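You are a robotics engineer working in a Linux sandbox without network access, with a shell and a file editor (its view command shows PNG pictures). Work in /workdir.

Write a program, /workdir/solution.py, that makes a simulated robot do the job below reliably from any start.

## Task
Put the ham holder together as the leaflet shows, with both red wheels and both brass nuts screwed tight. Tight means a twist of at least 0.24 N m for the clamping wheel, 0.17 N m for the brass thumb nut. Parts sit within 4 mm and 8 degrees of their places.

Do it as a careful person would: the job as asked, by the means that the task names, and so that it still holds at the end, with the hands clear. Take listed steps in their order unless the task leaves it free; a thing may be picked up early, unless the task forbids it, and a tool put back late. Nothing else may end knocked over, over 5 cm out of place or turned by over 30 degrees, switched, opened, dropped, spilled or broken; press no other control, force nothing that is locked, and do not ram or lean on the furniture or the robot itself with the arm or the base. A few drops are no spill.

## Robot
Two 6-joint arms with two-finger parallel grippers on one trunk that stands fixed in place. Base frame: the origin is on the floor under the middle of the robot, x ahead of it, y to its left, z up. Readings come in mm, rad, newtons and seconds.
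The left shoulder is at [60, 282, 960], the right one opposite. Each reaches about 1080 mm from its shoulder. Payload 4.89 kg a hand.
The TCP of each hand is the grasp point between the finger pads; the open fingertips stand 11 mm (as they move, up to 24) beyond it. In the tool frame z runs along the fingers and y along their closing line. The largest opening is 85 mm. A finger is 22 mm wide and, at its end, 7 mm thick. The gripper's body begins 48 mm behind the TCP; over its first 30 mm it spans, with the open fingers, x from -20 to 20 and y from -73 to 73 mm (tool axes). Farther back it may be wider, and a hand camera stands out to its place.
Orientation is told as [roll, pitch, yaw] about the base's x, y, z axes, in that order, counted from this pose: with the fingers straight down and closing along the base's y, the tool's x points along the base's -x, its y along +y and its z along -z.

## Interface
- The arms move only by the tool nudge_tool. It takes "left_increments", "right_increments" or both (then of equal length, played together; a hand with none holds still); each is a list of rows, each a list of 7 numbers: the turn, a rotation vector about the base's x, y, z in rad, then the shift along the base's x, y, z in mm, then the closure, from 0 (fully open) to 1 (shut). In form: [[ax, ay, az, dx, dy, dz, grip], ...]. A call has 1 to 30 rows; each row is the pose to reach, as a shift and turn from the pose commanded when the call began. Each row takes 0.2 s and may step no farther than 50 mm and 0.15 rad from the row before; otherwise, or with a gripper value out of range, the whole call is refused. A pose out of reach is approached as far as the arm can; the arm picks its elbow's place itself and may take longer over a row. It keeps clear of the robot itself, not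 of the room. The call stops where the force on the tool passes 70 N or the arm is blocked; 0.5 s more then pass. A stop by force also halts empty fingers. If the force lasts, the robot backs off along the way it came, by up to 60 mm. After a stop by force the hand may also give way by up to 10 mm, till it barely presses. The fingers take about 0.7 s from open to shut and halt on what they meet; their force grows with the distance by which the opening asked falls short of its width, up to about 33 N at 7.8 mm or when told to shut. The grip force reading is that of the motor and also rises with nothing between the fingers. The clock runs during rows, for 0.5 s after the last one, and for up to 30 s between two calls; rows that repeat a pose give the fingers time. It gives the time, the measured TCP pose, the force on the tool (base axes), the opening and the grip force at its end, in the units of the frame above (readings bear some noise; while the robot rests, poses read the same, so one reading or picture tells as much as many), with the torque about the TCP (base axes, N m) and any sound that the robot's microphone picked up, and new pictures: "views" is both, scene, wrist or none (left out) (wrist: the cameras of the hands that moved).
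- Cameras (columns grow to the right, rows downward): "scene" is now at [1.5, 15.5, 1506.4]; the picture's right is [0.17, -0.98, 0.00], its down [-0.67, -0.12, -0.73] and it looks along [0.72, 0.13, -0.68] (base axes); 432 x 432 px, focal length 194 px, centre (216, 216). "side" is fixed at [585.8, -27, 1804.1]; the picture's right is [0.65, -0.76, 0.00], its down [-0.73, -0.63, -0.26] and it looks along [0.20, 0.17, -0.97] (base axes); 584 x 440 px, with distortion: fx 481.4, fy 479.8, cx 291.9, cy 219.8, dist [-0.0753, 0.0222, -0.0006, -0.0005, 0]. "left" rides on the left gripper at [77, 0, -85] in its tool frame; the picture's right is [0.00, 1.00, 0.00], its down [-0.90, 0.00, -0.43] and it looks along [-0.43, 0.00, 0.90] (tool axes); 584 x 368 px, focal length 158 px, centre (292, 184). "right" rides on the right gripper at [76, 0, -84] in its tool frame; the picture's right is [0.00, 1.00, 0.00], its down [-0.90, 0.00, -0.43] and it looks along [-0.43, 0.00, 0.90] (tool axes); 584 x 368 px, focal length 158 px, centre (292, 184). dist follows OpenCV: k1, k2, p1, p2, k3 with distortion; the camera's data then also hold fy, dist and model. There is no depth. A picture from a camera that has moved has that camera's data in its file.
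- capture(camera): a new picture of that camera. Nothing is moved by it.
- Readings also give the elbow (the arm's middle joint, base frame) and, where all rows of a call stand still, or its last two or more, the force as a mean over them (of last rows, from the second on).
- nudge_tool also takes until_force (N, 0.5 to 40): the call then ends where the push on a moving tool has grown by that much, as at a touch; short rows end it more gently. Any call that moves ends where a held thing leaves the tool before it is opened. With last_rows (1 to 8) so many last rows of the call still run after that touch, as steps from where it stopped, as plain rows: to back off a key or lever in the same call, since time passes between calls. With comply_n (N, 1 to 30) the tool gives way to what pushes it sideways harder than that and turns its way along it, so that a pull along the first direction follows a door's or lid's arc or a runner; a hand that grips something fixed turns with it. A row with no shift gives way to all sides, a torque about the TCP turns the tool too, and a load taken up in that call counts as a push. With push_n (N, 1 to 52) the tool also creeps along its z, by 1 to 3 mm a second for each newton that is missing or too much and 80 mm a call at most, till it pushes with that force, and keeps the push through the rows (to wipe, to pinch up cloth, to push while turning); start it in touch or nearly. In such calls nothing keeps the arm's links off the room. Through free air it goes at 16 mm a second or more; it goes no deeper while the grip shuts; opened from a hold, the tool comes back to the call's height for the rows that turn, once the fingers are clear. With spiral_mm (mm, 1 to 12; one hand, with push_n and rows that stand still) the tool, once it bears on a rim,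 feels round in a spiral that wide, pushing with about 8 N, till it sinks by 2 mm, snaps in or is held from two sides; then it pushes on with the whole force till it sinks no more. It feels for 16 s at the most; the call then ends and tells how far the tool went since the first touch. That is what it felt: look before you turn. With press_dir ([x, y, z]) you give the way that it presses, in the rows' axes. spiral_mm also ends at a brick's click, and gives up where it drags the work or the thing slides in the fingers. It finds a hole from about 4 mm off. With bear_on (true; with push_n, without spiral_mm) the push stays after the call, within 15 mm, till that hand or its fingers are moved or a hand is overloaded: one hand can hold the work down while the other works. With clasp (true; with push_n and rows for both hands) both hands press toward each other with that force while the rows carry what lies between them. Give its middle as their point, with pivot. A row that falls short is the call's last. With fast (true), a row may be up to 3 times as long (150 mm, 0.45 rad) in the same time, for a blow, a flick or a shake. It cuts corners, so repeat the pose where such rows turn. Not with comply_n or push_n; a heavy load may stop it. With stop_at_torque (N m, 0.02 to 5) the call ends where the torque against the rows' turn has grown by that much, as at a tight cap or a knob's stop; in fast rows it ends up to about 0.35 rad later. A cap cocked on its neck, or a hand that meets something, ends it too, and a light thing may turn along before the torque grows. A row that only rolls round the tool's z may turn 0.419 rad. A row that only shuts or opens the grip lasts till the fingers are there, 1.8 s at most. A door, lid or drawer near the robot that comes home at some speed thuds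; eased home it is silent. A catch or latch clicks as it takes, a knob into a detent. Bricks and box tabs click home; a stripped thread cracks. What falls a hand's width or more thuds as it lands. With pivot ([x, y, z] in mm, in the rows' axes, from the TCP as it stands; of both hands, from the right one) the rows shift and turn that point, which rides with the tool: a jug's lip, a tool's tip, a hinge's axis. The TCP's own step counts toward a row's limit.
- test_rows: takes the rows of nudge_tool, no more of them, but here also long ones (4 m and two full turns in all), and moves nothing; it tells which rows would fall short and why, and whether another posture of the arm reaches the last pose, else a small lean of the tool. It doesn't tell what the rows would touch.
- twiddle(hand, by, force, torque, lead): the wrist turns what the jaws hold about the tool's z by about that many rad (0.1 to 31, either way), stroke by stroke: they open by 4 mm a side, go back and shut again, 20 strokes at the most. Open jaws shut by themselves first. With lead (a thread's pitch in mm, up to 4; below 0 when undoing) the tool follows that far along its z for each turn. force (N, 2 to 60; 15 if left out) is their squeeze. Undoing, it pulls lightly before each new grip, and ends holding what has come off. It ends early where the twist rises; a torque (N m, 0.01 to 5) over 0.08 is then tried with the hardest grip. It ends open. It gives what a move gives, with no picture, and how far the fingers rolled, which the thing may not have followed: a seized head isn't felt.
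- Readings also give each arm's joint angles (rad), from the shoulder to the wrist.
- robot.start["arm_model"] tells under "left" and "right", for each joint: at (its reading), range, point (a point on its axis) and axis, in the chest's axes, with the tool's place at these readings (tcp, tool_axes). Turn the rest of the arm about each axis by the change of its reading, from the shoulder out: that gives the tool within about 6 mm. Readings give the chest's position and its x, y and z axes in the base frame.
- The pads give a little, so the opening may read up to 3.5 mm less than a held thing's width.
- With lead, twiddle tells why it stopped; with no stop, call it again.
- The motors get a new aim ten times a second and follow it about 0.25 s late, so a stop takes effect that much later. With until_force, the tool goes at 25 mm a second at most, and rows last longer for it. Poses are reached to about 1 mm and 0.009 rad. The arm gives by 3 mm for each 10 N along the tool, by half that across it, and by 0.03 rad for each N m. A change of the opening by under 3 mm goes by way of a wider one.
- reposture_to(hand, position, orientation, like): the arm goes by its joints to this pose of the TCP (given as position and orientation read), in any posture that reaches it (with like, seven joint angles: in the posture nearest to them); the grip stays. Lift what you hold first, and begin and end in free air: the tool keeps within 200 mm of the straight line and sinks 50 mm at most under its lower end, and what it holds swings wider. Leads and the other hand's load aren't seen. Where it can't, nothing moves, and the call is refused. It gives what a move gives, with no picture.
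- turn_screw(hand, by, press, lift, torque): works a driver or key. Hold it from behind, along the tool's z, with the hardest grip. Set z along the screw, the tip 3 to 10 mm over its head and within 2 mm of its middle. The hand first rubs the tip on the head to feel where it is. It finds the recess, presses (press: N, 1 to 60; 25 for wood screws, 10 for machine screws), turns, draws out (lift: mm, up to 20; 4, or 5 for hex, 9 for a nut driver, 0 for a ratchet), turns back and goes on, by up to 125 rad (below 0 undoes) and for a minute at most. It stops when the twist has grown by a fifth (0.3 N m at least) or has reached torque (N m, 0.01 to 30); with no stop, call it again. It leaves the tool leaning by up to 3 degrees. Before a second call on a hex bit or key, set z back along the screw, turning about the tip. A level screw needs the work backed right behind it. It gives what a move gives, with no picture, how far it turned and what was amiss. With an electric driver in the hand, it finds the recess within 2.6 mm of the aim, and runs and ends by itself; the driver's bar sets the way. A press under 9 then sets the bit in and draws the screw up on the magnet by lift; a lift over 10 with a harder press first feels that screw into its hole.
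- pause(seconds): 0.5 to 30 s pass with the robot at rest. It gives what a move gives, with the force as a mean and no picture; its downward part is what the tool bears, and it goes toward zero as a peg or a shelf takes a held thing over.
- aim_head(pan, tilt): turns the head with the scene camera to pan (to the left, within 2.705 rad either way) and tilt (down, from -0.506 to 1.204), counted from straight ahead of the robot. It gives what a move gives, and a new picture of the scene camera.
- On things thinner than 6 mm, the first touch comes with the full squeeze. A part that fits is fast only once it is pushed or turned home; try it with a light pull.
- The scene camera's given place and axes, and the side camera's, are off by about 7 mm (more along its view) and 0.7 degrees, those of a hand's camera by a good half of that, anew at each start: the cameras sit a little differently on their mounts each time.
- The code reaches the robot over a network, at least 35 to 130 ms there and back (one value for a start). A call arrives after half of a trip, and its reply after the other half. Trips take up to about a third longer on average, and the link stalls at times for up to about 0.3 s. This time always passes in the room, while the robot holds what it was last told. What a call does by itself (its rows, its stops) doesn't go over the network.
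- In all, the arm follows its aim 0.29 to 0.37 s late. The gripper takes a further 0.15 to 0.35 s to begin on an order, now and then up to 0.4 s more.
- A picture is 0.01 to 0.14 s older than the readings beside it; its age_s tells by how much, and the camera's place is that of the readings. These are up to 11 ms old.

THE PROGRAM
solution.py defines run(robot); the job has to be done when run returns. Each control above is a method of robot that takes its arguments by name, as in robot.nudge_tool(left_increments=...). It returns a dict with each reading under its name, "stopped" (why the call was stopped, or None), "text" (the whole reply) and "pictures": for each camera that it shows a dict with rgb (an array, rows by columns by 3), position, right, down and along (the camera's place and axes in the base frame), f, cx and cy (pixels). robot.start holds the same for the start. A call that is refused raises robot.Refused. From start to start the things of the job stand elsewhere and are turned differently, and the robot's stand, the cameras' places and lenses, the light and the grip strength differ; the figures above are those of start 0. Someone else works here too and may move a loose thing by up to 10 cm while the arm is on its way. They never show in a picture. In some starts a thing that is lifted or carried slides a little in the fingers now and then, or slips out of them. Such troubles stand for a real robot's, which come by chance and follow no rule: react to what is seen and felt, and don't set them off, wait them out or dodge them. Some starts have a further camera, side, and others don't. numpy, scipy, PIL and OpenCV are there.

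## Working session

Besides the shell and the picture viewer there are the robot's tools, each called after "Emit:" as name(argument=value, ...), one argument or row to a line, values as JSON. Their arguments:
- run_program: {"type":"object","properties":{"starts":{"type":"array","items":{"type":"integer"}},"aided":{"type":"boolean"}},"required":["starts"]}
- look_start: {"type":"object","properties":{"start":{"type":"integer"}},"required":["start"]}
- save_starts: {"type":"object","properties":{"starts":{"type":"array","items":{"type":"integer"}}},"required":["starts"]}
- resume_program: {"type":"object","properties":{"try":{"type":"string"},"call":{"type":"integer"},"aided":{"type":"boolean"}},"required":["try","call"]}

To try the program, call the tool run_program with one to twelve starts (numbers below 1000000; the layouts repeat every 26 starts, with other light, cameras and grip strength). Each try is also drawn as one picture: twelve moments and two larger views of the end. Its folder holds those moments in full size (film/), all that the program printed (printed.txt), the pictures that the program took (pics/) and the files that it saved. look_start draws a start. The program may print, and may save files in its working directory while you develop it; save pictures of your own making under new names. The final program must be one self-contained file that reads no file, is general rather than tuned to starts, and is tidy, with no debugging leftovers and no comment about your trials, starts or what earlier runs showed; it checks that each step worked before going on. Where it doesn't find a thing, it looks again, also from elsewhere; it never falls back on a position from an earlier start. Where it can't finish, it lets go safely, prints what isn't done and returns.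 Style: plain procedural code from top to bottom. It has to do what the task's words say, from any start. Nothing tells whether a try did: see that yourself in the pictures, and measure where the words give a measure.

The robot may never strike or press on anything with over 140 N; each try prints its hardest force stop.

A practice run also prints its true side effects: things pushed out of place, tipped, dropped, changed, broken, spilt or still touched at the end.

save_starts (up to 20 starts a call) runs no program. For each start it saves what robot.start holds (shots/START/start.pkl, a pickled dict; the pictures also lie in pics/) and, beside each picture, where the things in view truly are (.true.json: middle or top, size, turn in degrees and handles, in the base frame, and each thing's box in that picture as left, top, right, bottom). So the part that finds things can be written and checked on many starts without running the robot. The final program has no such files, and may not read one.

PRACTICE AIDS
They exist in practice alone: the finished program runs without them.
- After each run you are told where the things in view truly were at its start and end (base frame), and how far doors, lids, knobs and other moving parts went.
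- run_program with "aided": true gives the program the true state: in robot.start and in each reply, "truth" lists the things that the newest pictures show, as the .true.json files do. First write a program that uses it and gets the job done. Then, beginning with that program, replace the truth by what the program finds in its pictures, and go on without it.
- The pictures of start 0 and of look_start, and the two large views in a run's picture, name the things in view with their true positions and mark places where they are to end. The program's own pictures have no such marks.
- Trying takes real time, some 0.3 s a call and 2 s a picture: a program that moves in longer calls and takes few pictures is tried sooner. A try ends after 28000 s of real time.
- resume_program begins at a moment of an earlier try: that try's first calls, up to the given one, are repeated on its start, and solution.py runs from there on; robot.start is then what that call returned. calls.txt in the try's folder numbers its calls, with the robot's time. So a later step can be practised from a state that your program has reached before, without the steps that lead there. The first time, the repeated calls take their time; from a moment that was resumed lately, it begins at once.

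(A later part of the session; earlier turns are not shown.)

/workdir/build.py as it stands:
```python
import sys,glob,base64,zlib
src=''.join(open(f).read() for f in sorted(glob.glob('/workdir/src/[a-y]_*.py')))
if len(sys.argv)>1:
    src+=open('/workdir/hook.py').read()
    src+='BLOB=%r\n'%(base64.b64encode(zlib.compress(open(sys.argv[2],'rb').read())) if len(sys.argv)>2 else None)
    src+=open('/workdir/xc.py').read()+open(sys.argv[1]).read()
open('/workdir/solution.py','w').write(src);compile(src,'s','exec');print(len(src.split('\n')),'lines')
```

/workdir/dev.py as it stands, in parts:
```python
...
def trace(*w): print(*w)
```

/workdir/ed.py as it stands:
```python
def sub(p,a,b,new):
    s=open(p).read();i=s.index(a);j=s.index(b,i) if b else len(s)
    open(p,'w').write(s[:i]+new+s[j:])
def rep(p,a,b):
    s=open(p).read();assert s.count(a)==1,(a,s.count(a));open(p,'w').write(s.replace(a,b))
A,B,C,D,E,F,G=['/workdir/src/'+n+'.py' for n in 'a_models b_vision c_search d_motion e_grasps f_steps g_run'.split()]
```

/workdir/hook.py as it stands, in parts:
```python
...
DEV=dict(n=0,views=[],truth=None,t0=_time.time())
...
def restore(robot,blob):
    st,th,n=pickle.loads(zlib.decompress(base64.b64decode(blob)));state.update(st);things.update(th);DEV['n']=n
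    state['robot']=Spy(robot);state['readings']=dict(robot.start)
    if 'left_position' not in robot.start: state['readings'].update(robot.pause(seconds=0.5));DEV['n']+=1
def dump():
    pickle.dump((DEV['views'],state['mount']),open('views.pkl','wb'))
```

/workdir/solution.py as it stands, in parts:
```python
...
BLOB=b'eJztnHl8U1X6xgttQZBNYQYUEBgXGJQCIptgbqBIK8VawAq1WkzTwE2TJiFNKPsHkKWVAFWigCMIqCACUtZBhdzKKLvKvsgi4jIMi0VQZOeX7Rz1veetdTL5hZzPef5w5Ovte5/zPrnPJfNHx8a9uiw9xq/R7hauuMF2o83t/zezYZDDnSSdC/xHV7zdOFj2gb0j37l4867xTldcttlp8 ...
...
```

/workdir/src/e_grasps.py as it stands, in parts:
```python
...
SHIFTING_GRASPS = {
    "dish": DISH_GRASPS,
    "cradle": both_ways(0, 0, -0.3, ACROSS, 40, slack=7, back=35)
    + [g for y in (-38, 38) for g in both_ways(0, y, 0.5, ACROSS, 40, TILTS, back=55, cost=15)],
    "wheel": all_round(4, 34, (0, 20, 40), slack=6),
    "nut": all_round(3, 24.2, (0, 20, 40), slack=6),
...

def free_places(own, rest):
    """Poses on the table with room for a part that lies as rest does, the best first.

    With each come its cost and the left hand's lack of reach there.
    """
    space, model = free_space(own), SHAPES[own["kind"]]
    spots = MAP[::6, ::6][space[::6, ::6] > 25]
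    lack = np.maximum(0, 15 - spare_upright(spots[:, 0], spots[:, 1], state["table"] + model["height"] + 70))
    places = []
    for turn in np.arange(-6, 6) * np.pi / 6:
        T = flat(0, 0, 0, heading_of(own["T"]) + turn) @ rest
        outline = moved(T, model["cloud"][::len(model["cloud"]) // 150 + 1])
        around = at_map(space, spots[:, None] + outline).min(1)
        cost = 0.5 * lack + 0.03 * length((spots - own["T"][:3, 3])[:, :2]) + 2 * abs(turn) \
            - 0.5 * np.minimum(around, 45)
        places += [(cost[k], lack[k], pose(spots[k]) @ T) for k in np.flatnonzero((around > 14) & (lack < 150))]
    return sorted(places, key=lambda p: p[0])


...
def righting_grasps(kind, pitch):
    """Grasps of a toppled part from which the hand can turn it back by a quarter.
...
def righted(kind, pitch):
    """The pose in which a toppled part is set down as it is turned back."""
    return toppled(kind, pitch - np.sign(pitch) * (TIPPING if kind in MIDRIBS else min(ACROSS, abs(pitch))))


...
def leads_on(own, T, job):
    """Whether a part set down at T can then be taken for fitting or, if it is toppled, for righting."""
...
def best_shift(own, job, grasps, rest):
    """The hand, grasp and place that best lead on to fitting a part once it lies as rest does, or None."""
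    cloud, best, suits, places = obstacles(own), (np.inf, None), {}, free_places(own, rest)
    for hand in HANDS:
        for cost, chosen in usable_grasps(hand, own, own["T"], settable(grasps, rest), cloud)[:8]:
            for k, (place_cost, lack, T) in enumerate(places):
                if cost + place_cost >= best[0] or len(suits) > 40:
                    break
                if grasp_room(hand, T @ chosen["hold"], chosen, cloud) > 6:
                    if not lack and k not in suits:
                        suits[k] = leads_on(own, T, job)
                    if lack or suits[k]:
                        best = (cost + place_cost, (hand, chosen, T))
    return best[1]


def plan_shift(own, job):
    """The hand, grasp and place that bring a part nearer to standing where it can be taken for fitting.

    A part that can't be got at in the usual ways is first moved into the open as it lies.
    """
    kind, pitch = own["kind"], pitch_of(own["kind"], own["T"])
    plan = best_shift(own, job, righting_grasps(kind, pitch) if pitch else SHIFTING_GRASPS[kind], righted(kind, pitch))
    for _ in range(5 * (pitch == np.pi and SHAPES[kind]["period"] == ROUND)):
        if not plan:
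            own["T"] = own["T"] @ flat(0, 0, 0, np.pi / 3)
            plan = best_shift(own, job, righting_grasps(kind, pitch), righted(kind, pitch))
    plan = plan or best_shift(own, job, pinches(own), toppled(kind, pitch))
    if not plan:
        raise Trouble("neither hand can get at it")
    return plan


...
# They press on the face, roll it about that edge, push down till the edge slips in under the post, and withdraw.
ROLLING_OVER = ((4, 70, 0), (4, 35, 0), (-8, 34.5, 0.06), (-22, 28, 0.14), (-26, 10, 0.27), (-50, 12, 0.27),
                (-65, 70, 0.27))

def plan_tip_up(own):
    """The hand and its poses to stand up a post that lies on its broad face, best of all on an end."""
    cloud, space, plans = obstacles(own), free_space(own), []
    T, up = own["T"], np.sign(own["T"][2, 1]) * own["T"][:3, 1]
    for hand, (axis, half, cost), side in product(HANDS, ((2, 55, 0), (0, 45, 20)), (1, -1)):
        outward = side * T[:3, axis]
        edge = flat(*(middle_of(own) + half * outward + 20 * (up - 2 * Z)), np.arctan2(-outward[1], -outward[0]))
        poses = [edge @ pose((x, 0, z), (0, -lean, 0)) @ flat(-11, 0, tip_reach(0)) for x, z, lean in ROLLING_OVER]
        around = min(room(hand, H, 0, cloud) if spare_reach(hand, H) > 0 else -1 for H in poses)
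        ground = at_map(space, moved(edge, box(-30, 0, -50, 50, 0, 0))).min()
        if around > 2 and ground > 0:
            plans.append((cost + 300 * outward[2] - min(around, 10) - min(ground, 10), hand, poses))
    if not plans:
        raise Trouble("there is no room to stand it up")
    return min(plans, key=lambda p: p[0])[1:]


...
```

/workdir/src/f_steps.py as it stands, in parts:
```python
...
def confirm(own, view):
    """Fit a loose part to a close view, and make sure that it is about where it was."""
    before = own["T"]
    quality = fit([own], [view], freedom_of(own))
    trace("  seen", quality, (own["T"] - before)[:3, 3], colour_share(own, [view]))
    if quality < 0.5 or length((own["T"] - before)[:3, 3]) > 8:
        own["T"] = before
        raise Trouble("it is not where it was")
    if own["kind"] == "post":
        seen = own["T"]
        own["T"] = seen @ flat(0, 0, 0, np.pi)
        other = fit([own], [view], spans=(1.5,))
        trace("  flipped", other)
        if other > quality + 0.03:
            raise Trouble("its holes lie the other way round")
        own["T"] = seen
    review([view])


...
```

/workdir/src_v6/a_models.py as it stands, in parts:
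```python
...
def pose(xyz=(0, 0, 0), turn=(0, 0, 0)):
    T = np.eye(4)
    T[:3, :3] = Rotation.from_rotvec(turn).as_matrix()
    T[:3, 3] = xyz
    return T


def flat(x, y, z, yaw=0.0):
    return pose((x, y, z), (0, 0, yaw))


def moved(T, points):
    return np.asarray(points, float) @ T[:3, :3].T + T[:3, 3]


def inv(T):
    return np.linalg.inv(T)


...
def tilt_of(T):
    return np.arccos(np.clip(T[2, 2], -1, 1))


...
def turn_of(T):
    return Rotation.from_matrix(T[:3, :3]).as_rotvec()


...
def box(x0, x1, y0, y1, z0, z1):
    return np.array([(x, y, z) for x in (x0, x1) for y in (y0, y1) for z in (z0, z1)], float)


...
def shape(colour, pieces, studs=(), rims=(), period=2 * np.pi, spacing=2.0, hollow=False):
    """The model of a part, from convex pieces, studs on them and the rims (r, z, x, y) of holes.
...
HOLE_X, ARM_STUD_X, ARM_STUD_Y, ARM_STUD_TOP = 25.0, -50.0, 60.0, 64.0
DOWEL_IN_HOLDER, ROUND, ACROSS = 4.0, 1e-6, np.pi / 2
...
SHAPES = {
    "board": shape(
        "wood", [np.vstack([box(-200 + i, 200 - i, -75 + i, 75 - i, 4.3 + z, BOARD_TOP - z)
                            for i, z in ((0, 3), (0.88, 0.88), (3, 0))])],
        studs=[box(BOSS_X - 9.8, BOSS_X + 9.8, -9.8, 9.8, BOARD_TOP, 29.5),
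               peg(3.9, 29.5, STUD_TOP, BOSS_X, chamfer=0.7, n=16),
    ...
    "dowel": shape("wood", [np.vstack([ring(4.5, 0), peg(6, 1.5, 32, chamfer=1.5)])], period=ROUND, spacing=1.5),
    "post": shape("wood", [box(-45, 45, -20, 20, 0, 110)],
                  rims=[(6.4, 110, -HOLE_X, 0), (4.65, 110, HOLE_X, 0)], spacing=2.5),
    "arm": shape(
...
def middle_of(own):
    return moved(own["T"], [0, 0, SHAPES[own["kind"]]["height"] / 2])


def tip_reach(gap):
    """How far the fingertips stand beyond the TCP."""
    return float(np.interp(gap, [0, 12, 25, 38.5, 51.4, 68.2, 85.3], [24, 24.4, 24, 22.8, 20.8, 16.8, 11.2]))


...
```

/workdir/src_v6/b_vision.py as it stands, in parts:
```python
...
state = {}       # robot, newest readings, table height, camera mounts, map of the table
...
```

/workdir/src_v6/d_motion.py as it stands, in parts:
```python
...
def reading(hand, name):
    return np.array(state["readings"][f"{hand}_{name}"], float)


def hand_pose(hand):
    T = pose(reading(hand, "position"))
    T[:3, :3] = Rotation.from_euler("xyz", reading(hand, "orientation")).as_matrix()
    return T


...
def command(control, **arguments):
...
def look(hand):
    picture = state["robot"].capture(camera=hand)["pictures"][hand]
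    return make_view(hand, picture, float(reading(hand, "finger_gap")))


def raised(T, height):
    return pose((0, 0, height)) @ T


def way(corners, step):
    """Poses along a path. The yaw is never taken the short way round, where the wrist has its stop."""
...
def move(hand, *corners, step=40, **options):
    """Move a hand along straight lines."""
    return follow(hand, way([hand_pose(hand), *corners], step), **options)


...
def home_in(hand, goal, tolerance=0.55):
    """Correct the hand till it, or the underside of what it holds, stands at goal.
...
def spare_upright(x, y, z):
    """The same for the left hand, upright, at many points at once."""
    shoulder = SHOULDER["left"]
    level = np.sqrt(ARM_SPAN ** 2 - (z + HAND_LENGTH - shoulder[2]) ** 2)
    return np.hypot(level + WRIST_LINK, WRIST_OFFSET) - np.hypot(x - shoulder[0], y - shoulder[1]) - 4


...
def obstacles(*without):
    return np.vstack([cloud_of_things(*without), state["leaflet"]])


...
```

```bash
cd /workdir && cat > p3.py <<'EOF'
exec(open('ed.py').read())
rep(A,'''    "post": shape("wood", [box(-45, 45, -20, 20, 0, 110)],
                  rims=[(6.4, 110, -HOLE_X, 0), (4.65, 110, HOLE_X, 0)], spacing=2.5),''','''    "post": shape("wood", [box(-45, 45, -20, 20, 0, 110)], spacing=2.5,
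                  rims=[(r, z, x, 0) for z in (0, 110) for r, x in ((6.4, -HOLE_X), (4.65, HOLE_X))]),''')
rep(E,'''def free_places(own, rest):''','''def lack_of_reach(own, spots):
    """How far the left hand falls short of taking a part with ease at these spots."""
    z = state["table"] + SHAPES[own["kind"]]["height"] + 70
    return np.maximum(0, 15 - spare_upright(spots[..., 0], spots[..., 1], z))


def free_places(own, rest):''')
rep(E,'''    lack = np.maximum(0, 15 - spare_upright(spots[:, 0], spots[:, 1], state["table"] + model["height"] + 70))
    places = []
''','''    lack, places = lack_of_reach(own, spots), []
''')
rep(E,'''    """The hand, grasp and place that best lead on to fitting a part once it lies as rest does, or None."""
    cloud, best, suits, places = obstacles(own), (np.inf, None), {}, free_places(own, rest)
''','''    """The hand, grasp and place that best lead on to fitting a part once it lies as rest does, or None.

    A place out of the left hand's reach will do if the part gets nearer by it, or lies better there.
    """
    cloud, best, suits, places = obstacles(own), (np.inf, None), {}, free_places(own, rest)
    lies_alike = abs(tilt_of(own["T"]) - tilt_of(rest)) < 0.05
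    nearer = lack_of_reach(own, middle_of(own)) - 20 if lies_alike else np.inf
''')
rep(E,'''                    if not lack and k not in suits:
                        suits[k] = leads_on(own, T, job)
                    if lack or suits[k]:
''','''                    if k not in suits:
                        suits[k] = 0 < lack < nearer or leads_on(own, T, job)
                    if suits[k]:
''')
sub(E,'''    plan = best_shift(own, job, righting_grasps(kind, pitch) if pitch''','''    plan = plan or best_shift(own, job, pinches''','''    grasps, plan = righting_grasps(kind, pitch) if pitch else SHIFTING_GRASPS[kind], None
    alike = [np.eye(4)]
    if pitch and kind == "post":
        alike.append(pose((0, 0, SHAPES[kind]["height"]), np.pi * X))
    if pitch == np.pi and SHAPES[kind]["period"] == ROUND:
        alike += 5 * [flat(0, 0, 0, np.pi / 3)]
    while alike and not plan:
        own["T"] = own["T"] @ alike.pop(0)
        plan = best_shift(own, job, grasps, righted(kind, pitch))
''')
sub(E,'ROLLING_OVER = (','\n\n\ndef plan_tip_up','''ROLLING_OVER = ((4, 70, 0.15), (4, 29, 0.15), (-8, 28, 0.15), (-20, 25, 0.2), (-24, 10, 0.27), (-50, 12, 0.27),
                (-65, 70, 0.27))''')
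EOF
python3 p3.py; sed -n '/^def best_shift/,/^def plan_put_down/p' src/e_grasps.py; python3 build.py x17.py runs/047_start14/cp_m.pkl
```

```text
def best_shift(own, job, grasps, rest):
    """The hand, grasp and place that best lead on to fitting a part once it lies as rest does, or None.

    A place out of the left hand's reach will do if the part gets nearer by it, or lies better there.
    """
    cloud, best, suits, places = obstacles(own), (np.inf, None), {}, free_places(own, rest)
    lies_alike = abs(tilt_of(own["T"]) - tilt_of(rest)) < 0.05
    nearer = lack_of_reach(own, middle_of(own)) - 20 if lies_alike else np.inf
    for hand in HANDS:
        for cost, chosen in usable_grasps(hand, own, own["T"], settable(grasps, rest), cloud)[:8]:
            for k, (place_cost, lack, T) in enumerate(places):
                if cost + place_cost >= best[0] or len(suits) > 40:
                    break
                if grasp_room(hand, T @ chosen["hold"], chosen, cloud) > 6:
                    if k not in suits:
                        suits[k] = 0 < lack < nearer or leads_on(own, T, job)
                    if suits[k]:
                        best = (cost + place_cost, (hand, chosen, T))
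    return best[1]


def plan_shift(own, job):
    """The hand, grasp and place that bring a part nearer to standing where it can be taken for fitting.

    A part that can't be got at in the usual ways is first moved into the open as it lies.
    """
    kind, pitch = own["kind"], pitch_of(own["kind"], own["T"])
    grasps, plan = righting_grasps(kind, pitch) if pitch else SHIFTING_GRASPS[kind], None
    alike = [np.eye(4)]
    if pitch and kind == "post":
        alike.append(pose((0, 0, SHAPES[kind]["height"]), np.pi * X))
    if pitch == np.pi and SHAPES[kind]["period"] == ROUND:
        alike += 5 * [flat(0, 0, 0, np.pi / 3)]
    while alike and not plan:
        own["T"] = own["T"] @ alike.pop(0)
        plan = best_shift(own, job, grasps, righted(kind, pitch))
    plan = plan or best_shift(own, job, pinches(own), toppled(kind, pitch))
    if not plan:
        raise Trouble("neither hand can get at it")
    return plan


# The way of the fingertips' near corner: inward of the post's lower edge, over it, and the hand's lean.
# They press on the face, roll it about that edge, push down till the edge slips in under the post, and withdraw.
ROLLING_OVER = ((4, 70, 0.15), (4, 29, 0.15), (-8, 28, 0.15), (-20, 25, 0.2), (-24, 10, 0.27), (-50, 12, 0.27),
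                (-65, 70, 0.27))


def plan_tip_up(own):
    """The hand and its poses to stand up a post that lies on its broad face, best of all on an end."""
    cloud, space, plans = obstacles(own), free_space(own), []
    T, up = own["T"], np.sign(own["T"][2, 1]) * own["T"][:3, 1]
    for hand, (axis, half, cost), side in product(HANDS, ((2, 55, 0), (0, 45, 20)), (1, -1)):
        outward = side * T[:3, axis]
        edge = flat(*(middle_of(own) + half * outward + 20 * (up - 2 * Z)), np.arctan2(-outward[1], -outward[0]))
        poses = [edge @ pose((x, 0, z), (0, -lean, 0)) @ flat(-11, 0, tip_reach(0)) for x, z, lean in ROLLING_OVER]
        around = min(room(hand, H, 0, cloud) if spare_reach(hand, H) > 0 else -1 for H in poses)
        ground = at_map(space, moved(edge, box(-30, 0, -50, 50, 0, 0))).min()
        if around > 2 and ground > 0:
            plans.append((cost + 300 * outward[2] - min(around, 10) - min(ground, 10), hand, poses))
    if not plans:
        raise Trouble("there is no room to stand it up")
    return min(plans, key=lambda p: p[0])[1:]


def plan_put_down(own):
2066 lines
```

Emit:
resume_program(
  try="runs/047_start14",
  call=115,
  aided=true,
)

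```text
start 14: the program ran to its end; ended at 311 s after 53 calls; force stops 0; side effects: none; picture: runs/050_start14/film.png
truly, at the start (base frame, mm): ham holder board middle [934.0, 231.0, 824.0], turned -83.0 degrees; fat dish middle [950.0, 574.0, 748.0], turned -102.0 degrees; ham cradle middle [745.0, 518.0, 763.0], turned -60.0 degrees; wooden post middle [933.0, -62.0, 795.0], turned -102.0 degrees; dowel middle [664.0, 323.0, 760.0], turned -110.0 degrees; cross arm middle [794.0, -144.0, 772.0], turned -103.0 degrees; hoof saddle middle [768.0, -41.0, 753.0], turned -91.0 degrees; clamp bar middle [713.0, 103.0, 750.0], turned 21.0 degrees; clamping wheel middle [786.0, 309.0, 750.0], turned -69.0 degrees; brass thumb nut middle [652.0, 248.0, 748.0], turned -65.0 degrees; clamping wheel middle [758.0, 383.0, 750.0], turned -104.0 degrees; brass thumb nut middle [796.0, 191.0, 748.0], turned -108.0 degrees; dowel holder middle [664.0, 323.0, 750.0], turned -110.0 degrees
truly, at the end (base frame, mm): ham holder board middle [833.0, 595.0, 824.0], turned -69.0 degrees; fat dish middle [791.0, 702.0, 772.0], turned -79.0 degrees; ham cradle middle [791.0, 703.0, 790.0], turned -69.0 degrees; wooden post middle [918.0, 53.0, 760.0], turned -102.0 degrees; dowel middle [664.0, 323.0, 760.0], turned -110.0 degrees; cross arm middle [794.0, -144.0, 772.0], turned -103.0 degrees; hoof saddle middle [768.0, -41.0, 753.0], turned -91.0 degrees; clamp bar middle [713.0, 103.0, 750.0], turned 21.0 degrees; clamping wheel middle [786.0, 309.0, 750.0], turned -69.0 degrees; brass thumb nut middle [652.0, 248.0, 748.0], turned -65.0 degrees; brass thumb nut middle [796.0, 191.0, 748.0], turned -108.0 degrees; dowel holder middle [664.0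, 323.0, 750.0], turned -110.0 degrees; leaflet middle [1183.0, 177.0, 873.0], turned -93.0 degrees
FAILED Trouble('its holes lie the other way round')
```

```bash
cd /workdir && grep -v "seen\|flipped" runs/050_start14/trace.txt | cut -c1-180 ; grep "'until_force': 35" runs/050_start14/calls.log | cut -c1-230  | head -21
```

```text
[117 t=212 r=3] TROUBLE its holes lie the other way round
[120 t=216 r=7] [[[920.0, 53.0, 760.0], [90.0, 40.0, 110.0], -102.0, 90, [740.0, 780.0]]]
[126 t=226 r=18]   search post [0.   0.95] [866.01  64.46 759.56] [973.25  41.4  759.56] [ 90.   114.53]
[132 t=239 r=31]   search post [0.   0.97] [973.25  41.4  759.56] [973.56  41.58 759.56] [ 90.   -95.35]
[132 t=239 r=31] FOUND [973.56  41.58 759.56] 90.0 True
[137 t=253 r=46] [[[918.0, 53.0, 760.0], [90.0, 40.0, 110.0], -102.0, 90, [740.0, 780.0]]]
[143 t=263 r=57]   search post [0.   0.99] [973.58  41.46 759.56] [971.6   41.06 759.56] [90.   87.53]
[149 t=276 r=71]   search post [0.   0.97] [971.6   41.06 759.56] [864.26  64.69 759.56] [  90.   -127.44]
[149 t=276 r=71] FOUND [864.26  64.69 759.56] 90.0 True
[151 t=280 r=75] TROUBLE its holes lie the other way round
[154 t=284 r=80] [[[918.0, 53.0, 760.0], [90.0, 40.0, 110.0], -102.0, 90, [740.0, 780.0]]]
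[160 t=294 r=92]   search post [0.   0.95] [864.78  64.41 759.56] [971.51  41.12 759.56] [  90.   -172.52]
[166 t=307 r=107]   search post [0.   0.97] [971.51  41.12 759.56] [864.23  64.54 759.56] [  90.   -148.43]
[166 t=307 r=107] FOUND [864.23  64.54 759.56] 90.0 True
Traceback (most recent call last):
  File "solution.py", line 2060, in run
    bring_within_reach(own,job);T=own['T']
    ~~~~~~~~~~~~~~~~~~^^^^^^^^^
  File "solution.py", line 1858, in bring_within_reach
    tip_up(own)
    ~~~~~~^^^^^
  File "solution.py", line 1461, in tip_up
    confirm(own, look(hand))
    ~~~~~~~^^^^^^^^^^^^^^^^^
  File "solution.py", line 1425, in confirm
    raise Trouble("its holes lie the other way round")
<run_path>.Trouble: its holes lie the other way round
135 248.7 nudge l n=28 [ -0.03  -0.12   0.   -44.94   9.84 -61.2    1.  ] {'until_force': 35} -> [811.5  76.6 770.3] [ -0.11 -15.3  -12.09] F[-0.4 -1.2 -0.2] T[-0.02  0.03 -0.01] gap 0.0 21.0 
136 253.1 nudge l n=18 [  0.    -0.     0.   -25.71   5.1   59.45   1.  ] {'until_force': 35} -> [785.5  81.2 830. ] [ -0.11 -15.24 -12.09] F[0.5 0.  0. ] T[ 0.   -0.03 -0.02] gap 0.0 21.5 
```

```bash
cd /workdir && cat > p4.py <<'EOF'
exec(open('ed.py').read())
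sub(E,'ROLLING_OVER = (','\n\n\ndef plan_tip_up','''ROLLING_OVER = ((5, 70, 0), (5, 28, 0), (-8, 27, 0.08), (-20, 23, 0.16), (-24, 10, 0.27), (-50, 12, 0.27),
                (-65, 70, 0.27))''')
rep(F,'''    if own["kind"] == "post":
        seen''','''    if own["kind"] == "post" and tilt_of(before) < 0.5:
        seen''')
EOF
python3 p4.py; python3 build.py x17.py runs/047_start14/cp_m.pkl
```

```text
2066 lines
```

Emit:
resume_program(
  try="runs/047_start14",
  call=115,
  aided=true,
)

```text
start 14: the program ran to its end; ended at 565 s after 167 calls; force stops 1, the hardest at 70 N; side effects: none; picture: runs/051_start14/film.png
truly, at the start (base frame, mm): ham holder board middle [934.0, 231.0, 824.0], turned -83.0 degrees; fat dish middle [950.0, 574.0, 748.0], turned -102.0 degrees; ham cradle middle [745.0, 518.0, 763.0], turned -60.0 degrees; wooden post middle [933.0, -62.0, 795.0], turned -102.0 degrees; dowel middle [664.0, 323.0, 760.0], turned -110.0 degrees; cross arm middle [794.0, -144.0, 772.0], turned -103.0 degrees; hoof saddle middle [768.0, -41.0, 753.0], turned -91.0 degrees; clamp bar middle [713.0, 103.0, 750.0], turned 21.0 degrees; clamping wheel middle [786.0, 309.0, 750.0], turned -69.0 degrees; brass thumb nut middle [652.0, 248.0, 748.0], turned -65.0 degrees; clamping wheel middle [758.0, 383.0, 750.0], turned -104.0 degrees; brass thumb nut middle [796.0, 191.0, 748.0], turned -108.0 degrees; dowel holder middle [664.0, 323.0, 750.0], turned -110.0 degrees
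truly, at the end (base frame, mm): ham holder board middle [833.0, 595.0, 824.0], turned -69.0 degrees; fat dish middle [791.0, 702.0, 772.0], turned -79.0 degrees; ham cradle middle [791.0, 703.0, 790.0], turned -69.0 degrees; wooden post middle [949.0, -4.0, 760.0], turned -105.0 degrees; dowel middle [664.0, 323.0, 760.0], turned -110.0 degrees; cross arm middle [794.0, -144.0, 772.0], turned -103.0 degrees; hoof saddle middle [768.0, -41.0, 753.0], turned -91.0 degrees; clamp bar middle [713.0, 103.0, 750.0], turned 21.0 degrees; clamping wheel middle [786.0, 309.0, 750.0], turned -69.0 degrees; brass thumb nut middle [652.0, 248.0, 748.0], turned -65.0 degrees; leaflet middle [1183.0, 177.0, 873.0], turned -93.0 degrees; dowel holder middle [664.0, 323.0, 750.0], turned -110.0 degrees
FAILED Trouble('there is no room to stand it up')
```

```bash
cd /workdir && grep -v "seen\|flipped" runs/051_start14/trace.txt | cut -c1-180 ; grep "'until_force': 35" runs/051_start14/calls.log | cut -c1-230  | head -21
```

```text
[120 t=222 r=17] [[[934.0, 50.0, 760.0], [90.0, 40.0, 110.0], -103.0, 90, [740.0, 780.0]]]
[126 t=233 r=29]   search post [0.   0.97] [865.99  64.57 759.56] [987.23  37.69 759.56] [90.   92.33]
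[132 t=246 r=44]   search post [0.   0.98] [987.23  37.69 759.56] [879.91  61.94 759.56] [  90.   -110.55]
[132 t=246 r=44] FOUND [879.91  61.94 759.56] 90.0 True
[137 t=260 r=61] [[[918.0, 53.0, 760.0], [90.0, 40.0, 110.0], -103.0, 90, [740.0, 780.0]]]
[143 t=270 r=72]   search post [0.   0.92] [879.94  61.76 759.56] [970.68  40.26 759.56] [90.   85.96]
[149 t=282 r=84]   search post [0.   0.96] [970.68  40.26 759.56] [863.52  64.69 759.56] [  90.   -132.31]
[149 t=282 r=84] FOUND [863.52  64.69 759.56] 90.0 True
[154 t=297 r=99] [[[863.0, 66.0, 795.0], [90.0, 40.0, 110.0], -103.0, 0, [740.0, 850.0]]]
[160 t=307 r=112]   search post [0.   0.95] [863.94  64.46 759.56] [862.56  65.5  739.56] [   0.   -102.77]
[166 t=320 r=126]   search post [0.   0.92] [862.56  65.5  739.56] [862.75  65.53 739.56] [   0.   -102.65]
[166 t=320 r=126] FOUND [862.75  65.53 739.56] 0.0 False
[175 t=340 r=145]   search post [0.   0.95] [862.75  65.53 739.56] [974.08  40.28 759.56] [  90.   -127.46]
[181 t=353 r=158]   search post [0.   0.96] [974.08  40.28 759.56] [974.13  40.43 759.56] [  90.   -133.15]
[182 t=353 r=160] [[[921.0, 53.0, 760.0], [90.0, 40.0, 110.0], -103.0, 90, [740.0, 780.0]]]
[187 t=368 r=176] [[[919.0, 52.0, 760.0], [90.0, 40.0, 110.0], -104.0, 90, [740.0, 780.0]]]
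[193 t=378 r=187]   search post [0.   0.99] [974.5   40.3  759.56] [971.88  38.16 759.56] [90.   83.78]
[199 t=390 r=202]   search post [0.   0.99] [971.88  38.16 759.56] [865.1   64.89 759.56] [  90.   -170.38]
[199 t=390 r=202] FOUND [865.1   64.89 759.56] 90.0 True
[204 t=405 r=219] [[[865.0, 66.0, 795.0], [90.0, 40.0, 110.0], -104.0, 0, [740.0, 850.0]]]
[210 t=415 r=231]   search post [0.   0.95] [865.27  64.78 759.55] [864.73  65.44 739.56] [   0.   -103.85]
[216 t=428 r=245]   search post [0.   0.93] [864.73  65.44 739.56] [864.74  65.4  739.56] [   0.   -103.83]
[216 t=428 r=245] FOUND [864.74  65.4  739.56] 0.0 False
[225 t=447 r=267]   search post [0.   0.95] [864.74  65.4  739.56] [974.22  38.45 759.56] [90.   86.46]
[231 t=460 r=280]   search post [0.   0.98] [974.22  38.45 759.56] [867.4   64.73 759.56] [  90.  -148.8]
[232 t=460 r=282] [[[921.0, 52.0, 760.0], [90.0, 40.0, 110.0], -104.0, 90, [740.0, 780.0]]]
[237 t=474 r=299] [[[917.0, 53.0, 760.0], [90.0, 40.0, 110.0], -104.0, 90, [740.0, 780.0]]]
[243 t=484 r=312]   search post [0.   0.93] [867.53  64.71 759.56] [969.64  38.48 759.56] [90.   74.34]
[249 t=497 r=326]   search post [0.   0.98] [969.64  38.48 759.56] [969.83  38.48 759.55] [  90.   -179.33]
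[249 t=497 r=326] FOUND [969.83  38.48 759.55] 90.0 True
     >> nudge_tool {'until_force': 35} | stopped in row 21 (left hand): the force on the tool passed its limit at 70 N (the readings are from after the stop); the commanded pose is
[252 t=505 r=337] TROUBLE it does not roll over
[255 t=509 r=343] [[[900.0, 57.0, 760.0], [90.0, 40.0, 110.0], -104.0, 90, [740.0, 780.0]]]
[261 t=520 r=355]   search post [0.   0.99] [969.97  38.63 759.55] [952.97  42.96 759.56] [90.   91.54]
[267 t=532 r=367]   search post [0.   0.94] [952.97  42.96 759.56] [1001.41  -18.87  759.55] [  90.   -133.39]
[267 t=532 r=367] FOUND [1001.41  -18.87  759.55] 90.0 True
[267 t=532 r=367] TROUBLE there is no room to stand it up
[269 t=536 r=371] [[[949.0, -4.0, 760.0], [90.0, 40.0, 110.0], -105.0, 90, [740.0, 780.0]]]
[276 t=552 r=386]   search post [0.   0.96] [1001.41  -18.87  759.55] [894.46   9.55 759.56] [90.   61.47]
[282 t=565 r=398]   search post [0.   0.95] [894.46   9.55 759.56] [1000.88  -18.6   759.56] [90.   25.83]
[282 t=565 r=398] FOUND [1000.88  -18.6   759.56] 90.0 True
Traceback (most recent call last):
  File "solution.py", line 2060, in run
    bring_within_reach(own,job);T=own['T']
    ~~~~~~~~~~~~~~~~~~^^^^^^^^^
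  File "solution.py", line 1858, in bring_within_reach
    tip_up(own)
    ~~~~~~^^^^^
  File "solution.py", line 1458, in tip_up
    hand, poses = plan_tip_up(own)
                  ~~~~~~~~~~~^^^^^
  File "solution.py", line 1342, in plan_tip_up
    raise Trouble("there is no room to stand it up")
<run_path>.Trouble: there is no room to stand it up
118 218.1 nudge l n=28 [ -0.06  -0.26  -0.   -48.24   9.76 -62.3    1.  ] {'until_force': 35} -> [812.3  75.9 771.5] [  0.  -14.9 -12.2] F[-0.6 -0.3 -0.3] T[ 0.   -0.01 -0.02] gap 0.0 21.0 
119 222.5 nudge l n=18 [ -0.    -0.01  -0.   -26.49   5.69  58.25   1.  ] {'until_force': 35} -> [785.3  81.9 829. ] [ -0.23 -15.81 -12.2 ] F[-0.3  0.5  0.1] T[0.01 0.01 0.01] gap 0.0 21.3 
135 255.6 nudge l n=28 [ -0.06  -0.26   0.   -48.91  10.61 -62.5    1.  ] {'until_force': 35} -> [825.9  74.2 770.9] [ -0.34 -15.41 -12.72] F[-0.1 -0.3 -0.2] T[ 0.   -0.01 -0.02] gap 0.1 21.1 
136 260.0 nudge l n=18 [  0.01  -0.     0.   -26.02   5.61  58.85   1.  ] {'until_force': 35} -> [799.1  79.1 829.5] [  0.4  -15.7  -12.32] F[-1.   0.4 -0.7] T[ 0.01 -0.01 -0.03] gap 0.1 21.4 
152 292.6 nudge l n=28 [ -0.06  -0.26   0.   -48.56  11.34 -62.8    1.  ] {'until_force': 35} -> [809.7  77.3 770.1] [  0.   -15.3  -12.78] F[-0.4  0.5  0.9] T[-0.05 -0.01 -0.01] gap 0.0 16.8 
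153 297.0 nudge l n=18 [ -0.    -0.     0.   -26.16   5.51  59.65   1.  ] {'until_force': 35} -> [783.6  82.  830.3] [  0.   -15.18 -12.78] F[ 0.7  0.2 -0.2] T[ 0.02  0.01 -0.01] gap 0.0 16.2 
185 363.2 nudge l n=28 [ -0.06  -0.26  -0.   -47.39  11.99 -61.4    1.  ] {'until_force': 35} -> [813.4  76.7 771.3] [ -0.11 -15.41 -12.61] F[ 0.9  0.6 -0.9] T[-0.03 -0.01  0.01] gap 0.0 19.2 
186 367.5 nudge l n=18 [  0.    -0.    -0.   -26.6    5.82  58.45   1.  ] {'until_force': 35} -> [786.6  82.6 829.7] [ -0.11 -15.41 -12.61] F[ 0.5 -1.  -0.1] T[-0.03 -0.01  0.  ] gap 0.0 18.5 
202 400.3 nudge l n=28 [ -0.06  -0.26  -0.   -48.4   12.13 -62.91   1.  ] {'until_force': 35} -> [811.2  78.6 770.7] [  0.17 -15.41 -14.09] F[-0.5 -0.1  0.3] T[-0.03  0.03 -0.01] gap 0.0 16.2 
203 404.7 nudge l n=18 [ -0.    -0.     0.   -25.66   6.17  59.05   1.  ] {'until_force': 35} -> [785.3  84.6 829.5] [  0.17 -15.41 -14.09] F[-0.1 -0.1  0.4] T[-0.01 -0.01  0.01] gap 0.0 16.4 
235 469.9 nudge l n=28 [ -0.06  -0.26  -0.   -49.17  12.76 -62.9    1.  ] {'until_force': 35} -> [812.6  78.7 770.5] [  0.17 -15.53 -13.69] F[ 0.4 -0.2  0.9] T[ 0.05 -0.03 -0.01] gap 0.1 19.6 
236 474.2 nudge l n=18 [ -0.     0.    -0.   -24.87   5.45  59.25   1.  ] {'until_force': 35} -> [787.2  83.7 829.3] [  0.17 -15.53 -13.69] F[ 0.  -0.4 -0.8] T[0.01 0.   0.02] gap 0.1 19.0 
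252 505.1 nudge l n=28 [ -0.07  -0.26   0.   -47.38  12.58 -62.81   1.  ] {'until_force': 35} -> [831.8  73.3 794. ] [ -0.11  -8.59 -14.32] F[-0.3 -0.4  0.5] T[-0.01 -0.04  0.  ] gap 0.0 20.7 stopped in row 21 (left hand): the for
```

```bash
cd /workdir && cat > x18.py <<'EOF'
def tr():
    look('left');return [t for t in DEV['truth'] if 'post' in t['name']][0]
def knock_over(t):
    y=np.radians(t['yaw']);T=flat(*t['centre'][:2],740,y)
    H=T@flat(0,-45,95+tip_reach(0),np.pi/2)
    move('left',raised(hand_pose('left'),60),raised(H,40),H);move('left',pose(T[:3,1]*75)@H,step=6);move('left',raised(hand_pose('left'),60))
def trial(path,gap=0,step=4,fine=True):
    t=tr()
    if t['tilt'] in(0,180): knock_over(t);t=tr()
    y=np.radians(t['yaw']+90);edge=flat(*t['centre'][:2],740,y)@flat(-55,0,0)
    poses=[edge @ pose((x, 0, z), (0, -lean, 0)) @ flat(-11, 0, tip_reach(gap)) for x, z, lean in path]
    state['grip']['left']=1-gap/85.3
    move('left',raised(hand_pose('left'),20),raised(poses[0],10),poses[0]);home_in('left',poses[0])
    trace('TRIAL',path,gap,t['centre'],t['yaw'])
    cmd=hand_pose('left')
    for H in way(poses[:-2],step):
        rep=command('nudge_tool',left_increments=[[*turn_of(H@inv(cmd)).tolist(),*(H-cmd)[:3,3].tolist(),state['grip']['left']]]);cmd=H
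        c=lambda H:moved(inv(edge)@H,[11,0,-tip_reach(gap)])[[0,2]]
        if c(H)[1]<42:
            F=reading('left','ft_force')@edge[:3,:3];t=tr()
            trace('  cmd',c(H),'is',c(hand_pose('left')),'F',F[[0,2]],'Ty',(reading('left','torque')@edge[:3,:3])[1],'tilt',t['tilt'],'mid',moved(inv(edge),t['centre'])[[0,2]],reading('left','finger_gap'))
            if F[2]>40: break
    move('left',pose((-25,0,3))@hand_pose('left'),pose((-40,0,60))@hand_pose('left'),step=8)
    t=tr();trace('END',t['centre'],t['tilt'])
def run(robot):
    try:
        restore(robot,BLOB)
        for args in TRIALS: trial(*args)
    except Exception as e:
        import traceback;traceback.print_exc(file=TRACE);print('FAILED',repr(e))
    finally: dump();TRACE.flush()
E_=((-50,12,0.27),(-65,70,0.27))
TRIALS=[(((5,55,0),(5,28,0),(-8,27,.08),(-20,23,.16),(-24,10,.27),*E_),0),
        (((8,55,0),(8,28,0),(-8,27,.08),(-20,23,.16),(-24,10,.27),*E_),0),
        (((6,55,0),(6,28,0),(-8,27,.0),(-20,23,.0),(-24,10,.27),*E_),50)]
EOF
python3 build.py x18.py runs/047_start14/cp_m.pkl
```

```text
2079 lines
```

Emit:
resume_program(
  try="runs/047_start14",
  call=115,
  aided=true,
)

```text
start 14: the program ran to its end; ended at 292 s after 129 calls; force stops 0; side effects: none; picture: runs/052_start14/film.png
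truly, at the start (base frame, mm): ham holder board middle [934.0, 231.0, 824.0], turned -83.0 degrees; fat dish middle [950.0, 574.0, 748.0], turned -102.0 degrees; ham cradle middle [745.0, 518.0, 763.0], turned -60.0 degrees; wooden post middle [933.0, -62.0, 795.0], turned -102.0 degrees; dowel middle [664.0, 323.0, 760.0], turned -110.0 degrees; cross arm middle [794.0, -144.0, 772.0], turned -103.0 degrees; hoof saddle middle [768.0, -41.0, 753.0], turned -91.0 degrees; clamp bar middle [713.0, 103.0, 750.0], turned 21.0 degrees; clamping wheel middle [786.0, 309.0, 750.0], turned -69.0 degrees; brass thumb nut middle [652.0, 248.0, 748.0], turned -65.0 degrees; clamping wheel middle [758.0, 383.0, 750.0], turned -104.0 degrees; brass thumb nut middle [796.0, 191.0, 748.0], turned -108.0 degrees; dowel holder middle [664.0, 323.0, 750.0], turned -110.0 degrees
truly, at the end (base frame, mm): ham holder board middle [833.0, 595.0, 824.0], turned -69.0 degrees; fat dish middle [791.0, 702.0, 772.0], turned -79.0 degrees; ham cradle middle [791.0, 703.0, 790.0], turned -69.0 degrees; wooden post middle [915.0, 59.0, 760.0], turned -100.0 degrees; dowel middle [664.0, 323.0, 760.0], turned -110.0 degrees; cross arm middle [794.0, -144.0, 772.0], turned -103.0 degrees; hoof saddle middle [768.0, -41.0, 753.0], turned -91.0 degrees; clamp bar middle [713.0, 103.0, 750.0], turned 21.0 degrees; clamping wheel middle [786.0, 309.0, 750.0], turned -69.0 degrees; brass thumb nut middle [652.0, 248.0, 748.0], turned -65.0 degrees; brass thumb nut middle [796.0, 191.0, 748.0], turned -108.0 degrees; dowel holder middle [664.0, 323.0, 750.0], turned -110.0 degrees; leaflet middle [1183.0, 177.0, 873.0], turned -93.0 degrees
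```

```bash
cd /workdir && cut -d']' -f2- runs/052_start14/trace.txt | cut -c1-180
```

```text
 TRIAL ((5, 55, 0), (5, 28, 0), (-8, 27, 0.08), (-20, 23, 0.16), (-24, 10, 0.27), (-50, 12, 0.27), (-65, 70, 0.27)) 0 [920.0, 53.0, 760.0] -102.0
   cmd [ 5.   39.57] is [ 5.19 39.86] F [0.32 1.3 ] Ty 0.01 tilt 90 mid [55. 20.] 0.0
   cmd [ 5.   35.71] is [ 5.24 39.88] F [-3.06  7.6 ] Ty -0.02 tilt 90 mid [55. 20.] 0.0
   cmd [ 5.   31.86] is [ 5.23 39.82] F [-5.56 14.3 ] Ty -0.02 tilt 90 mid [55. 20.] 0.0
   cmd [ 5. 28.] is [ 5.28 39.84] F [-7.45 21.8 ] Ty -0.02 tilt 90 mid [55. 20.] 0.0
   cmd [ 1.76 27.74] is [ 5.18 39.75] F [ 3.56 20.5 ] Ty -0.17 tilt 90 mid [55. 20.] 0.0
   cmd [-1.49 27.48] is [ 2.56 39.93] F [ 3.95 19.2 ] Ty -0.29 tilt 86 mid [53.81 23.  ] 0.0
   cmd [-4.74 27.24] is [-1.2  40.02] F [ 2.41 19.7 ] Ty -0.33 tilt 81 mid [50.88 28.  ] 0.0
   cmd [-8. 27.] is [-5.22 39.84] F [ 0.11 20.8 ] Ty -0.27 tilt 75 mid [47.74 33.  ] 0.0
   cmd [-10.99  25.99] is [-8.53 39.12] F [-1.48 21.1 ] Ty -0.29 tilt 71 mid [45.78 37.  ] 0.0
   cmd [-13.99  24.98] is [-12.76  37.76] F [-4.49 21.2 ] Ty -0.18 tilt 65 mid [40.68 42.  ] 0.0
   cmd [-16.99  23.99] is [-16.87  31.38] F [0.73 3.8 ] Ty 0.11 tilt 40 mid [31.46 55.  ] 0.0
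   cmd [-20.  23.] is [-19.88  22.34] F [-0.02  1.  ] Ty 0.0 tilt 90 mid [53.81 20.  ] 0.0
   cmd [-20.78  20.38] is [-20.6   19.83] F [-0.28 -0.1 ] Ty -0.0 tilt 90 mid [53.81 20.  ] 0.0
   cmd [-21.58  17.77] is [-21.31  17.47] F [-0.54 -0.2 ] Ty 0.01 tilt 90 mid [53.81 20.  ] 0.0
   cmd [-22.38  15.17] is [-22.09  15.21] F [-0.77  0.2 ] Ty -0.01 tilt 90 mid [53.81 20.  ] 0.0
   cmd [-23.18  12.58] is [-23.03  12.05] F [-0.04  0.3 ] Ty -0.04 tilt 90 mid [53.81 20.  ] 0.0
   cmd [-24.  10.] is [-23.59   9.99] F [-0.25  0.5 ] Ty 0.0 tilt 90 mid [53.81 20.  ] 0.0
 END [919.0, 54.0, 760.0] 90
 TRIAL ((8, 55, 0), (8, 28, 0), (-8, 27, 0.08), (-20, 23, 0.16), (-24, 10, 0.27), (-50, 12, 0.27), (-65, 70, 0.27)) 0 [919.0, 54.0, 760.0] -102.0
   cmd [ 8.   39.57] is [ 7.93 39.82] F [-0.71  0.9 ] Ty -0.02 tilt 90 mid [55. 20.] 0.0
   cmd [ 8.   35.71] is [ 8.72 39.84] F [-1.65  6.9 ] Ty 0.01 tilt 90 mid [55. 20.] 0.0
   cmd [ 8.   31.86] is [ 8.65 39.86] F [-3.83 14.4 ] Ty -0.0 tilt 90 mid [55. 20.] 0.0
   cmd [ 8. 28.] is [ 8.69 39.88] F [-6.32 22.5 ] Ty 0.09 tilt 90 mid [55. 20.] 0.0
   cmd [ 4.81 27.79] is [ 8.68 39.98] F [ 1.89 19.9 ] Ty -0.11 tilt 90 mid [55. 20.] 0.0
   cmd [ 1.61 27.58] is [ 6.17 40.25] F [ 5.11 18.5 ] Ty -0.32 tilt 87 mid [54.02 23.  ] 0.0
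   cmd [-1.59 27.38] is [ 2.99 40.25] F [ 4.97 21.2 ] Ty -0.28 tilt 86 mid [50.88 24.  ] 0.0
   cmd [-4.79 27.19] is [-0.  40.3] F [ 5.62 19.7 ] Ty -0.39 tilt 83 mid [48.92 27.  ] 0.0
   cmd [-8. 27.] is [-3.97 40.36] F [ 2.65 20.7 ] Ty -0.32 tilt 77 mid [45.78 32.  ] 0.0
   cmd [-10.99  25.99] is [-7.52 40.22] F [-0.12 24.9 ] Ty -0.34 tilt 72 mid [42.85 36.  ] 0.0
   cmd [-13.99  24.98] is [-11.64  39.61] F [-1.88 22.4 ] Ty -0.29 tilt 66 mid [38.73 40.  ] 0.0
   cmd [-16.99  23.99] is [-16.03  38.39] F [-6.17 26.5 ] Ty -0.23 tilt 60 mid [34.61 45.  ] 0.0
   cmd [-20.  23.] is [-20.06  22.99] F [-0.96  1.1 ] Ty -0.01 tilt 42 mid [35.17 54.  ] 0.0
   cmd [-20.78  20.38] is [-20.88  20.09] F [-0.82 -0.6 ] Ty 0.02 tilt 90 mid [53.4 20. ] 0.0
   cmd [-21.58  17.77] is [-21.01  17.88] F [ 1.18 -0.7 ] Ty -0.03 tilt 90 mid [53.4 20. ] 0.0
   cmd [-22.38  15.17] is [-21.37  15.34] F [ 0.89 -0.7 ] Ty -0.01 tilt 90 mid [53.4 20. ] 0.0
   cmd [-23.18  12.58] is [-22.57  12.47] F [0.01 0.7 ] Ty 0.02 tilt 90 mid [53.4 20. ] 0.0
   cmd [-24.  10.] is [-23.62   9.92] F [0.09 0.2 ] Ty -0.02 tilt 90 mid [53.4 20. ] 0.0
 END [918.0, 57.0, 760.0] 90
 TRIAL ((6, 55, 0), (6, 28, 0), (-8, 27, 0.0), (-20, 23, 0.0), (-24, 10, 0.27), (-50, 12, 0.27), (-65, 70, 0.27)) 50 [918.0, 57.0, 760.0] -100.0
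   cmd [ 6.   39.57] is [ 5.98 39.6 ] F [-0.05  1.9 ] Ty 0.04 tilt 90 mid [55. 20.] 50.3
   cmd [ 6.   35.71] is [ 6.02 39.53] F [-1.61  7.4 ] Ty 0.0 tilt 90 mid [55. 20.] 50.3
   cmd [ 6.   31.86] is [ 6.02 39.54] F [-4.82 15.2 ] Ty -0.0 tilt 90 mid [55. 20.] 50.9
   cmd [ 6. 28.] is [ 6.1  39.26] F [-6.48 20.9 ] Ty -0.04 tilt 90 mid [55. 20.] 51.6
   cmd [ 2.5  27.75] is [ 6.1  39.37] F [ 4.34 19.2 ] Ty -0.19 tilt 90 mid [55. 20.] 51.6
   cmd [-1.  27.5] is [ 3.95 39.64] F [ 5.12 21.  ] Ty -0.35 tilt 88 mid [53.03 22.  ] 51.1
   cmd [-4.5  27.25] is [ 0.05 39.84] F [ 5.02 21.5 ] Ty -0.32 tilt 85 mid [49.9 25. ] 51.7
   cmd [-8. 27.] is [-4.25 39.82] F [ 2.51 22.2 ] Ty -0.33 tilt 79 mid [47.93 30.  ] 51.7
   cmd [-11.  26.] is [-7.78 39.32] F [ 0.46 24.1 ] Ty -0.28 tilt 74 mid [44.8 34. ] 51.6
   cmd [-14.  25.] is [-12.26  38.47] F [-3.2 24.8] Ty -0.21 tilt 68 mid [40.87 39.  ] 51.6
   cmd [-17.  24.] is [-15.43  37.66] F [-4.67 24.  ] Ty -0.21 tilt 63 mid [36.75 43.  ] 51.6
     >> nudge_tool {} | stopped in row 1 (left hand): the held thing left the tool; the commanded pose is now the measured one
   cmd [-20.  23.] is [-21.24  20.36] F [-0.41  0.4 ] Ty 0.0 tilt 88 mid [53.84 22.  ] 64.9
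   cmd [-20.72  20.29] is [-22.25  17.82] F [0.25 0.9 ] Ty -0.01 tilt 90 mid [51.7 20. ] 49.7
   cmd [-21.48  17.63] is [-22.32  15.33] F [0.08 0.2 ] Ty 0.01 tilt 90 mid [51.7 20. ] 49.7
   cmd [-22.28  15.03] is [-23.21  12.73] F [-0.38  0.5 ] Ty 0.0 tilt 90 mid [51.7 20. ] 49.7
   cmd [-23.12  12.49] is [-23.91  10.28] F [0.19 0.6 ] Ty -0.01 tilt 90 mid [51.7 20. ] 49.7
   cmd [-24.  10.] is [-25.39   7.5 ] F [0.16 0.2 ] Ty -0.01 tilt 90 mid [51.7 20. ] 49.7
 END [915.0, 59.0, 760.0] 90
```

```bash
cd /workdir && python3 - <<'EOF'
s=open('x18.py').read()
s=s.replace("def trial(path,gap=0,step=4,fine=True):","def trial(path,gap=0,fine=True,dx=0,dz=0,step=4):")
s=s.replace("pose((x, 0, z), (0, -lean, 0))","pose((x+dx, 0, z+dz), (0, -lean, 0))")
s=s.replace("trace('TRIAL',path,gap,","trace('TRIAL',dx,dz,gap,")
s=s.replace("    for H in way(poses[:-2],step):","    if not fine: trace(move('left',*poses[1:-2],step=step,until_force=30))\n    for H in way(poses[:-2],step) if fine else []:")
s=s[:s.index('TRIALS=')]+'''P=((7,55,0),(7,28,0),(-4,28,.03),(-14,31.5,.1),(-20,30.5,.16),(-22,10,.27),*E_)
TRIALS=[(P,0,True)]+[(P,0,False,dx,dz) for dx,dz in ((0,0),(2,0),(-2,0),(0,1.5),(0,-1.5),(4,0))]
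'''
open('x18.py','w').write(s)
EOF
python3 build.py x18.py runs/047_start14/cp_m.pkl
```

```text
2079 lines
```

Emit:
resume_program(
  try="runs/047_start14",
  call=115,
  aided=true,
)

```text
start 14: the program ran to its end; ended at 300 s after 81 calls; force stops 1, the hardest at 70 N; side effects: none; picture: runs/053_start14/film.png
truly, at the start (base frame, mm): ham holder board middle [934.0, 231.0, 824.0], turned -83.0 degrees; fat dish middle [950.0, 574.0, 748.0], turned -102.0 degrees; ham cradle middle [745.0, 518.0, 763.0], turned -60.0 degrees; wooden post middle [933.0, -62.0, 795.0], turned -102.0 degrees; dowel middle [664.0, 323.0, 760.0], turned -110.0 degrees; cross arm middle [794.0, -144.0, 772.0], turned -103.0 degrees; hoof saddle middle [768.0, -41.0, 753.0], turned -91.0 degrees; clamp bar middle [713.0, 103.0, 750.0], turned 21.0 degrees; clamping wheel middle [786.0, 309.0, 750.0], turned -69.0 degrees; brass thumb nut middle [652.0, 248.0, 748.0], turned -65.0 degrees; clamping wheel middle [758.0, 383.0, 750.0], turned -104.0 degrees; brass thumb nut middle [796.0, 191.0, 748.0], turned -108.0 degrees; dowel holder middle [664.0, 323.0, 750.0], turned -110.0 degrees
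truly, at the end (base frame, mm): ham holder board middle [833.0, 595.0, 824.0], turned -69.0 degrees; fat dish middle [791.0, 702.0, 772.0], turned -79.0 degrees; ham cradle middle [791.0, 703.0, 790.0], turned -69.0 degrees; wooden post middle [787.0, 87.0, 760.0], turned -102.0 degrees; dowel middle [664.0, 323.0, 760.0], turned -110.0 degrees; cross arm middle [794.0, -144.0, 772.0], turned -103.0 degrees; hoof saddle middle [768.0, -41.0, 753.0], turned -91.0 degrees; clamp bar middle [701.0, 101.0, 750.0], turned 10.0 degrees; clamping wheel middle [786.0, 309.0, 750.0], turned -69.0 degrees; brass thumb nut middle [652.0, 248.0, 748.0], turned -65.0 degrees; clamping wheel middle [758.0, 383.0, 750.0], turned -104.0 degrees; brass thumb nut middle [796.0, 191.0, 748.0], turned -108.0 degrees; dowel holder middle [664.0, 323.0, 750.0], turned -110.0 degrees
```

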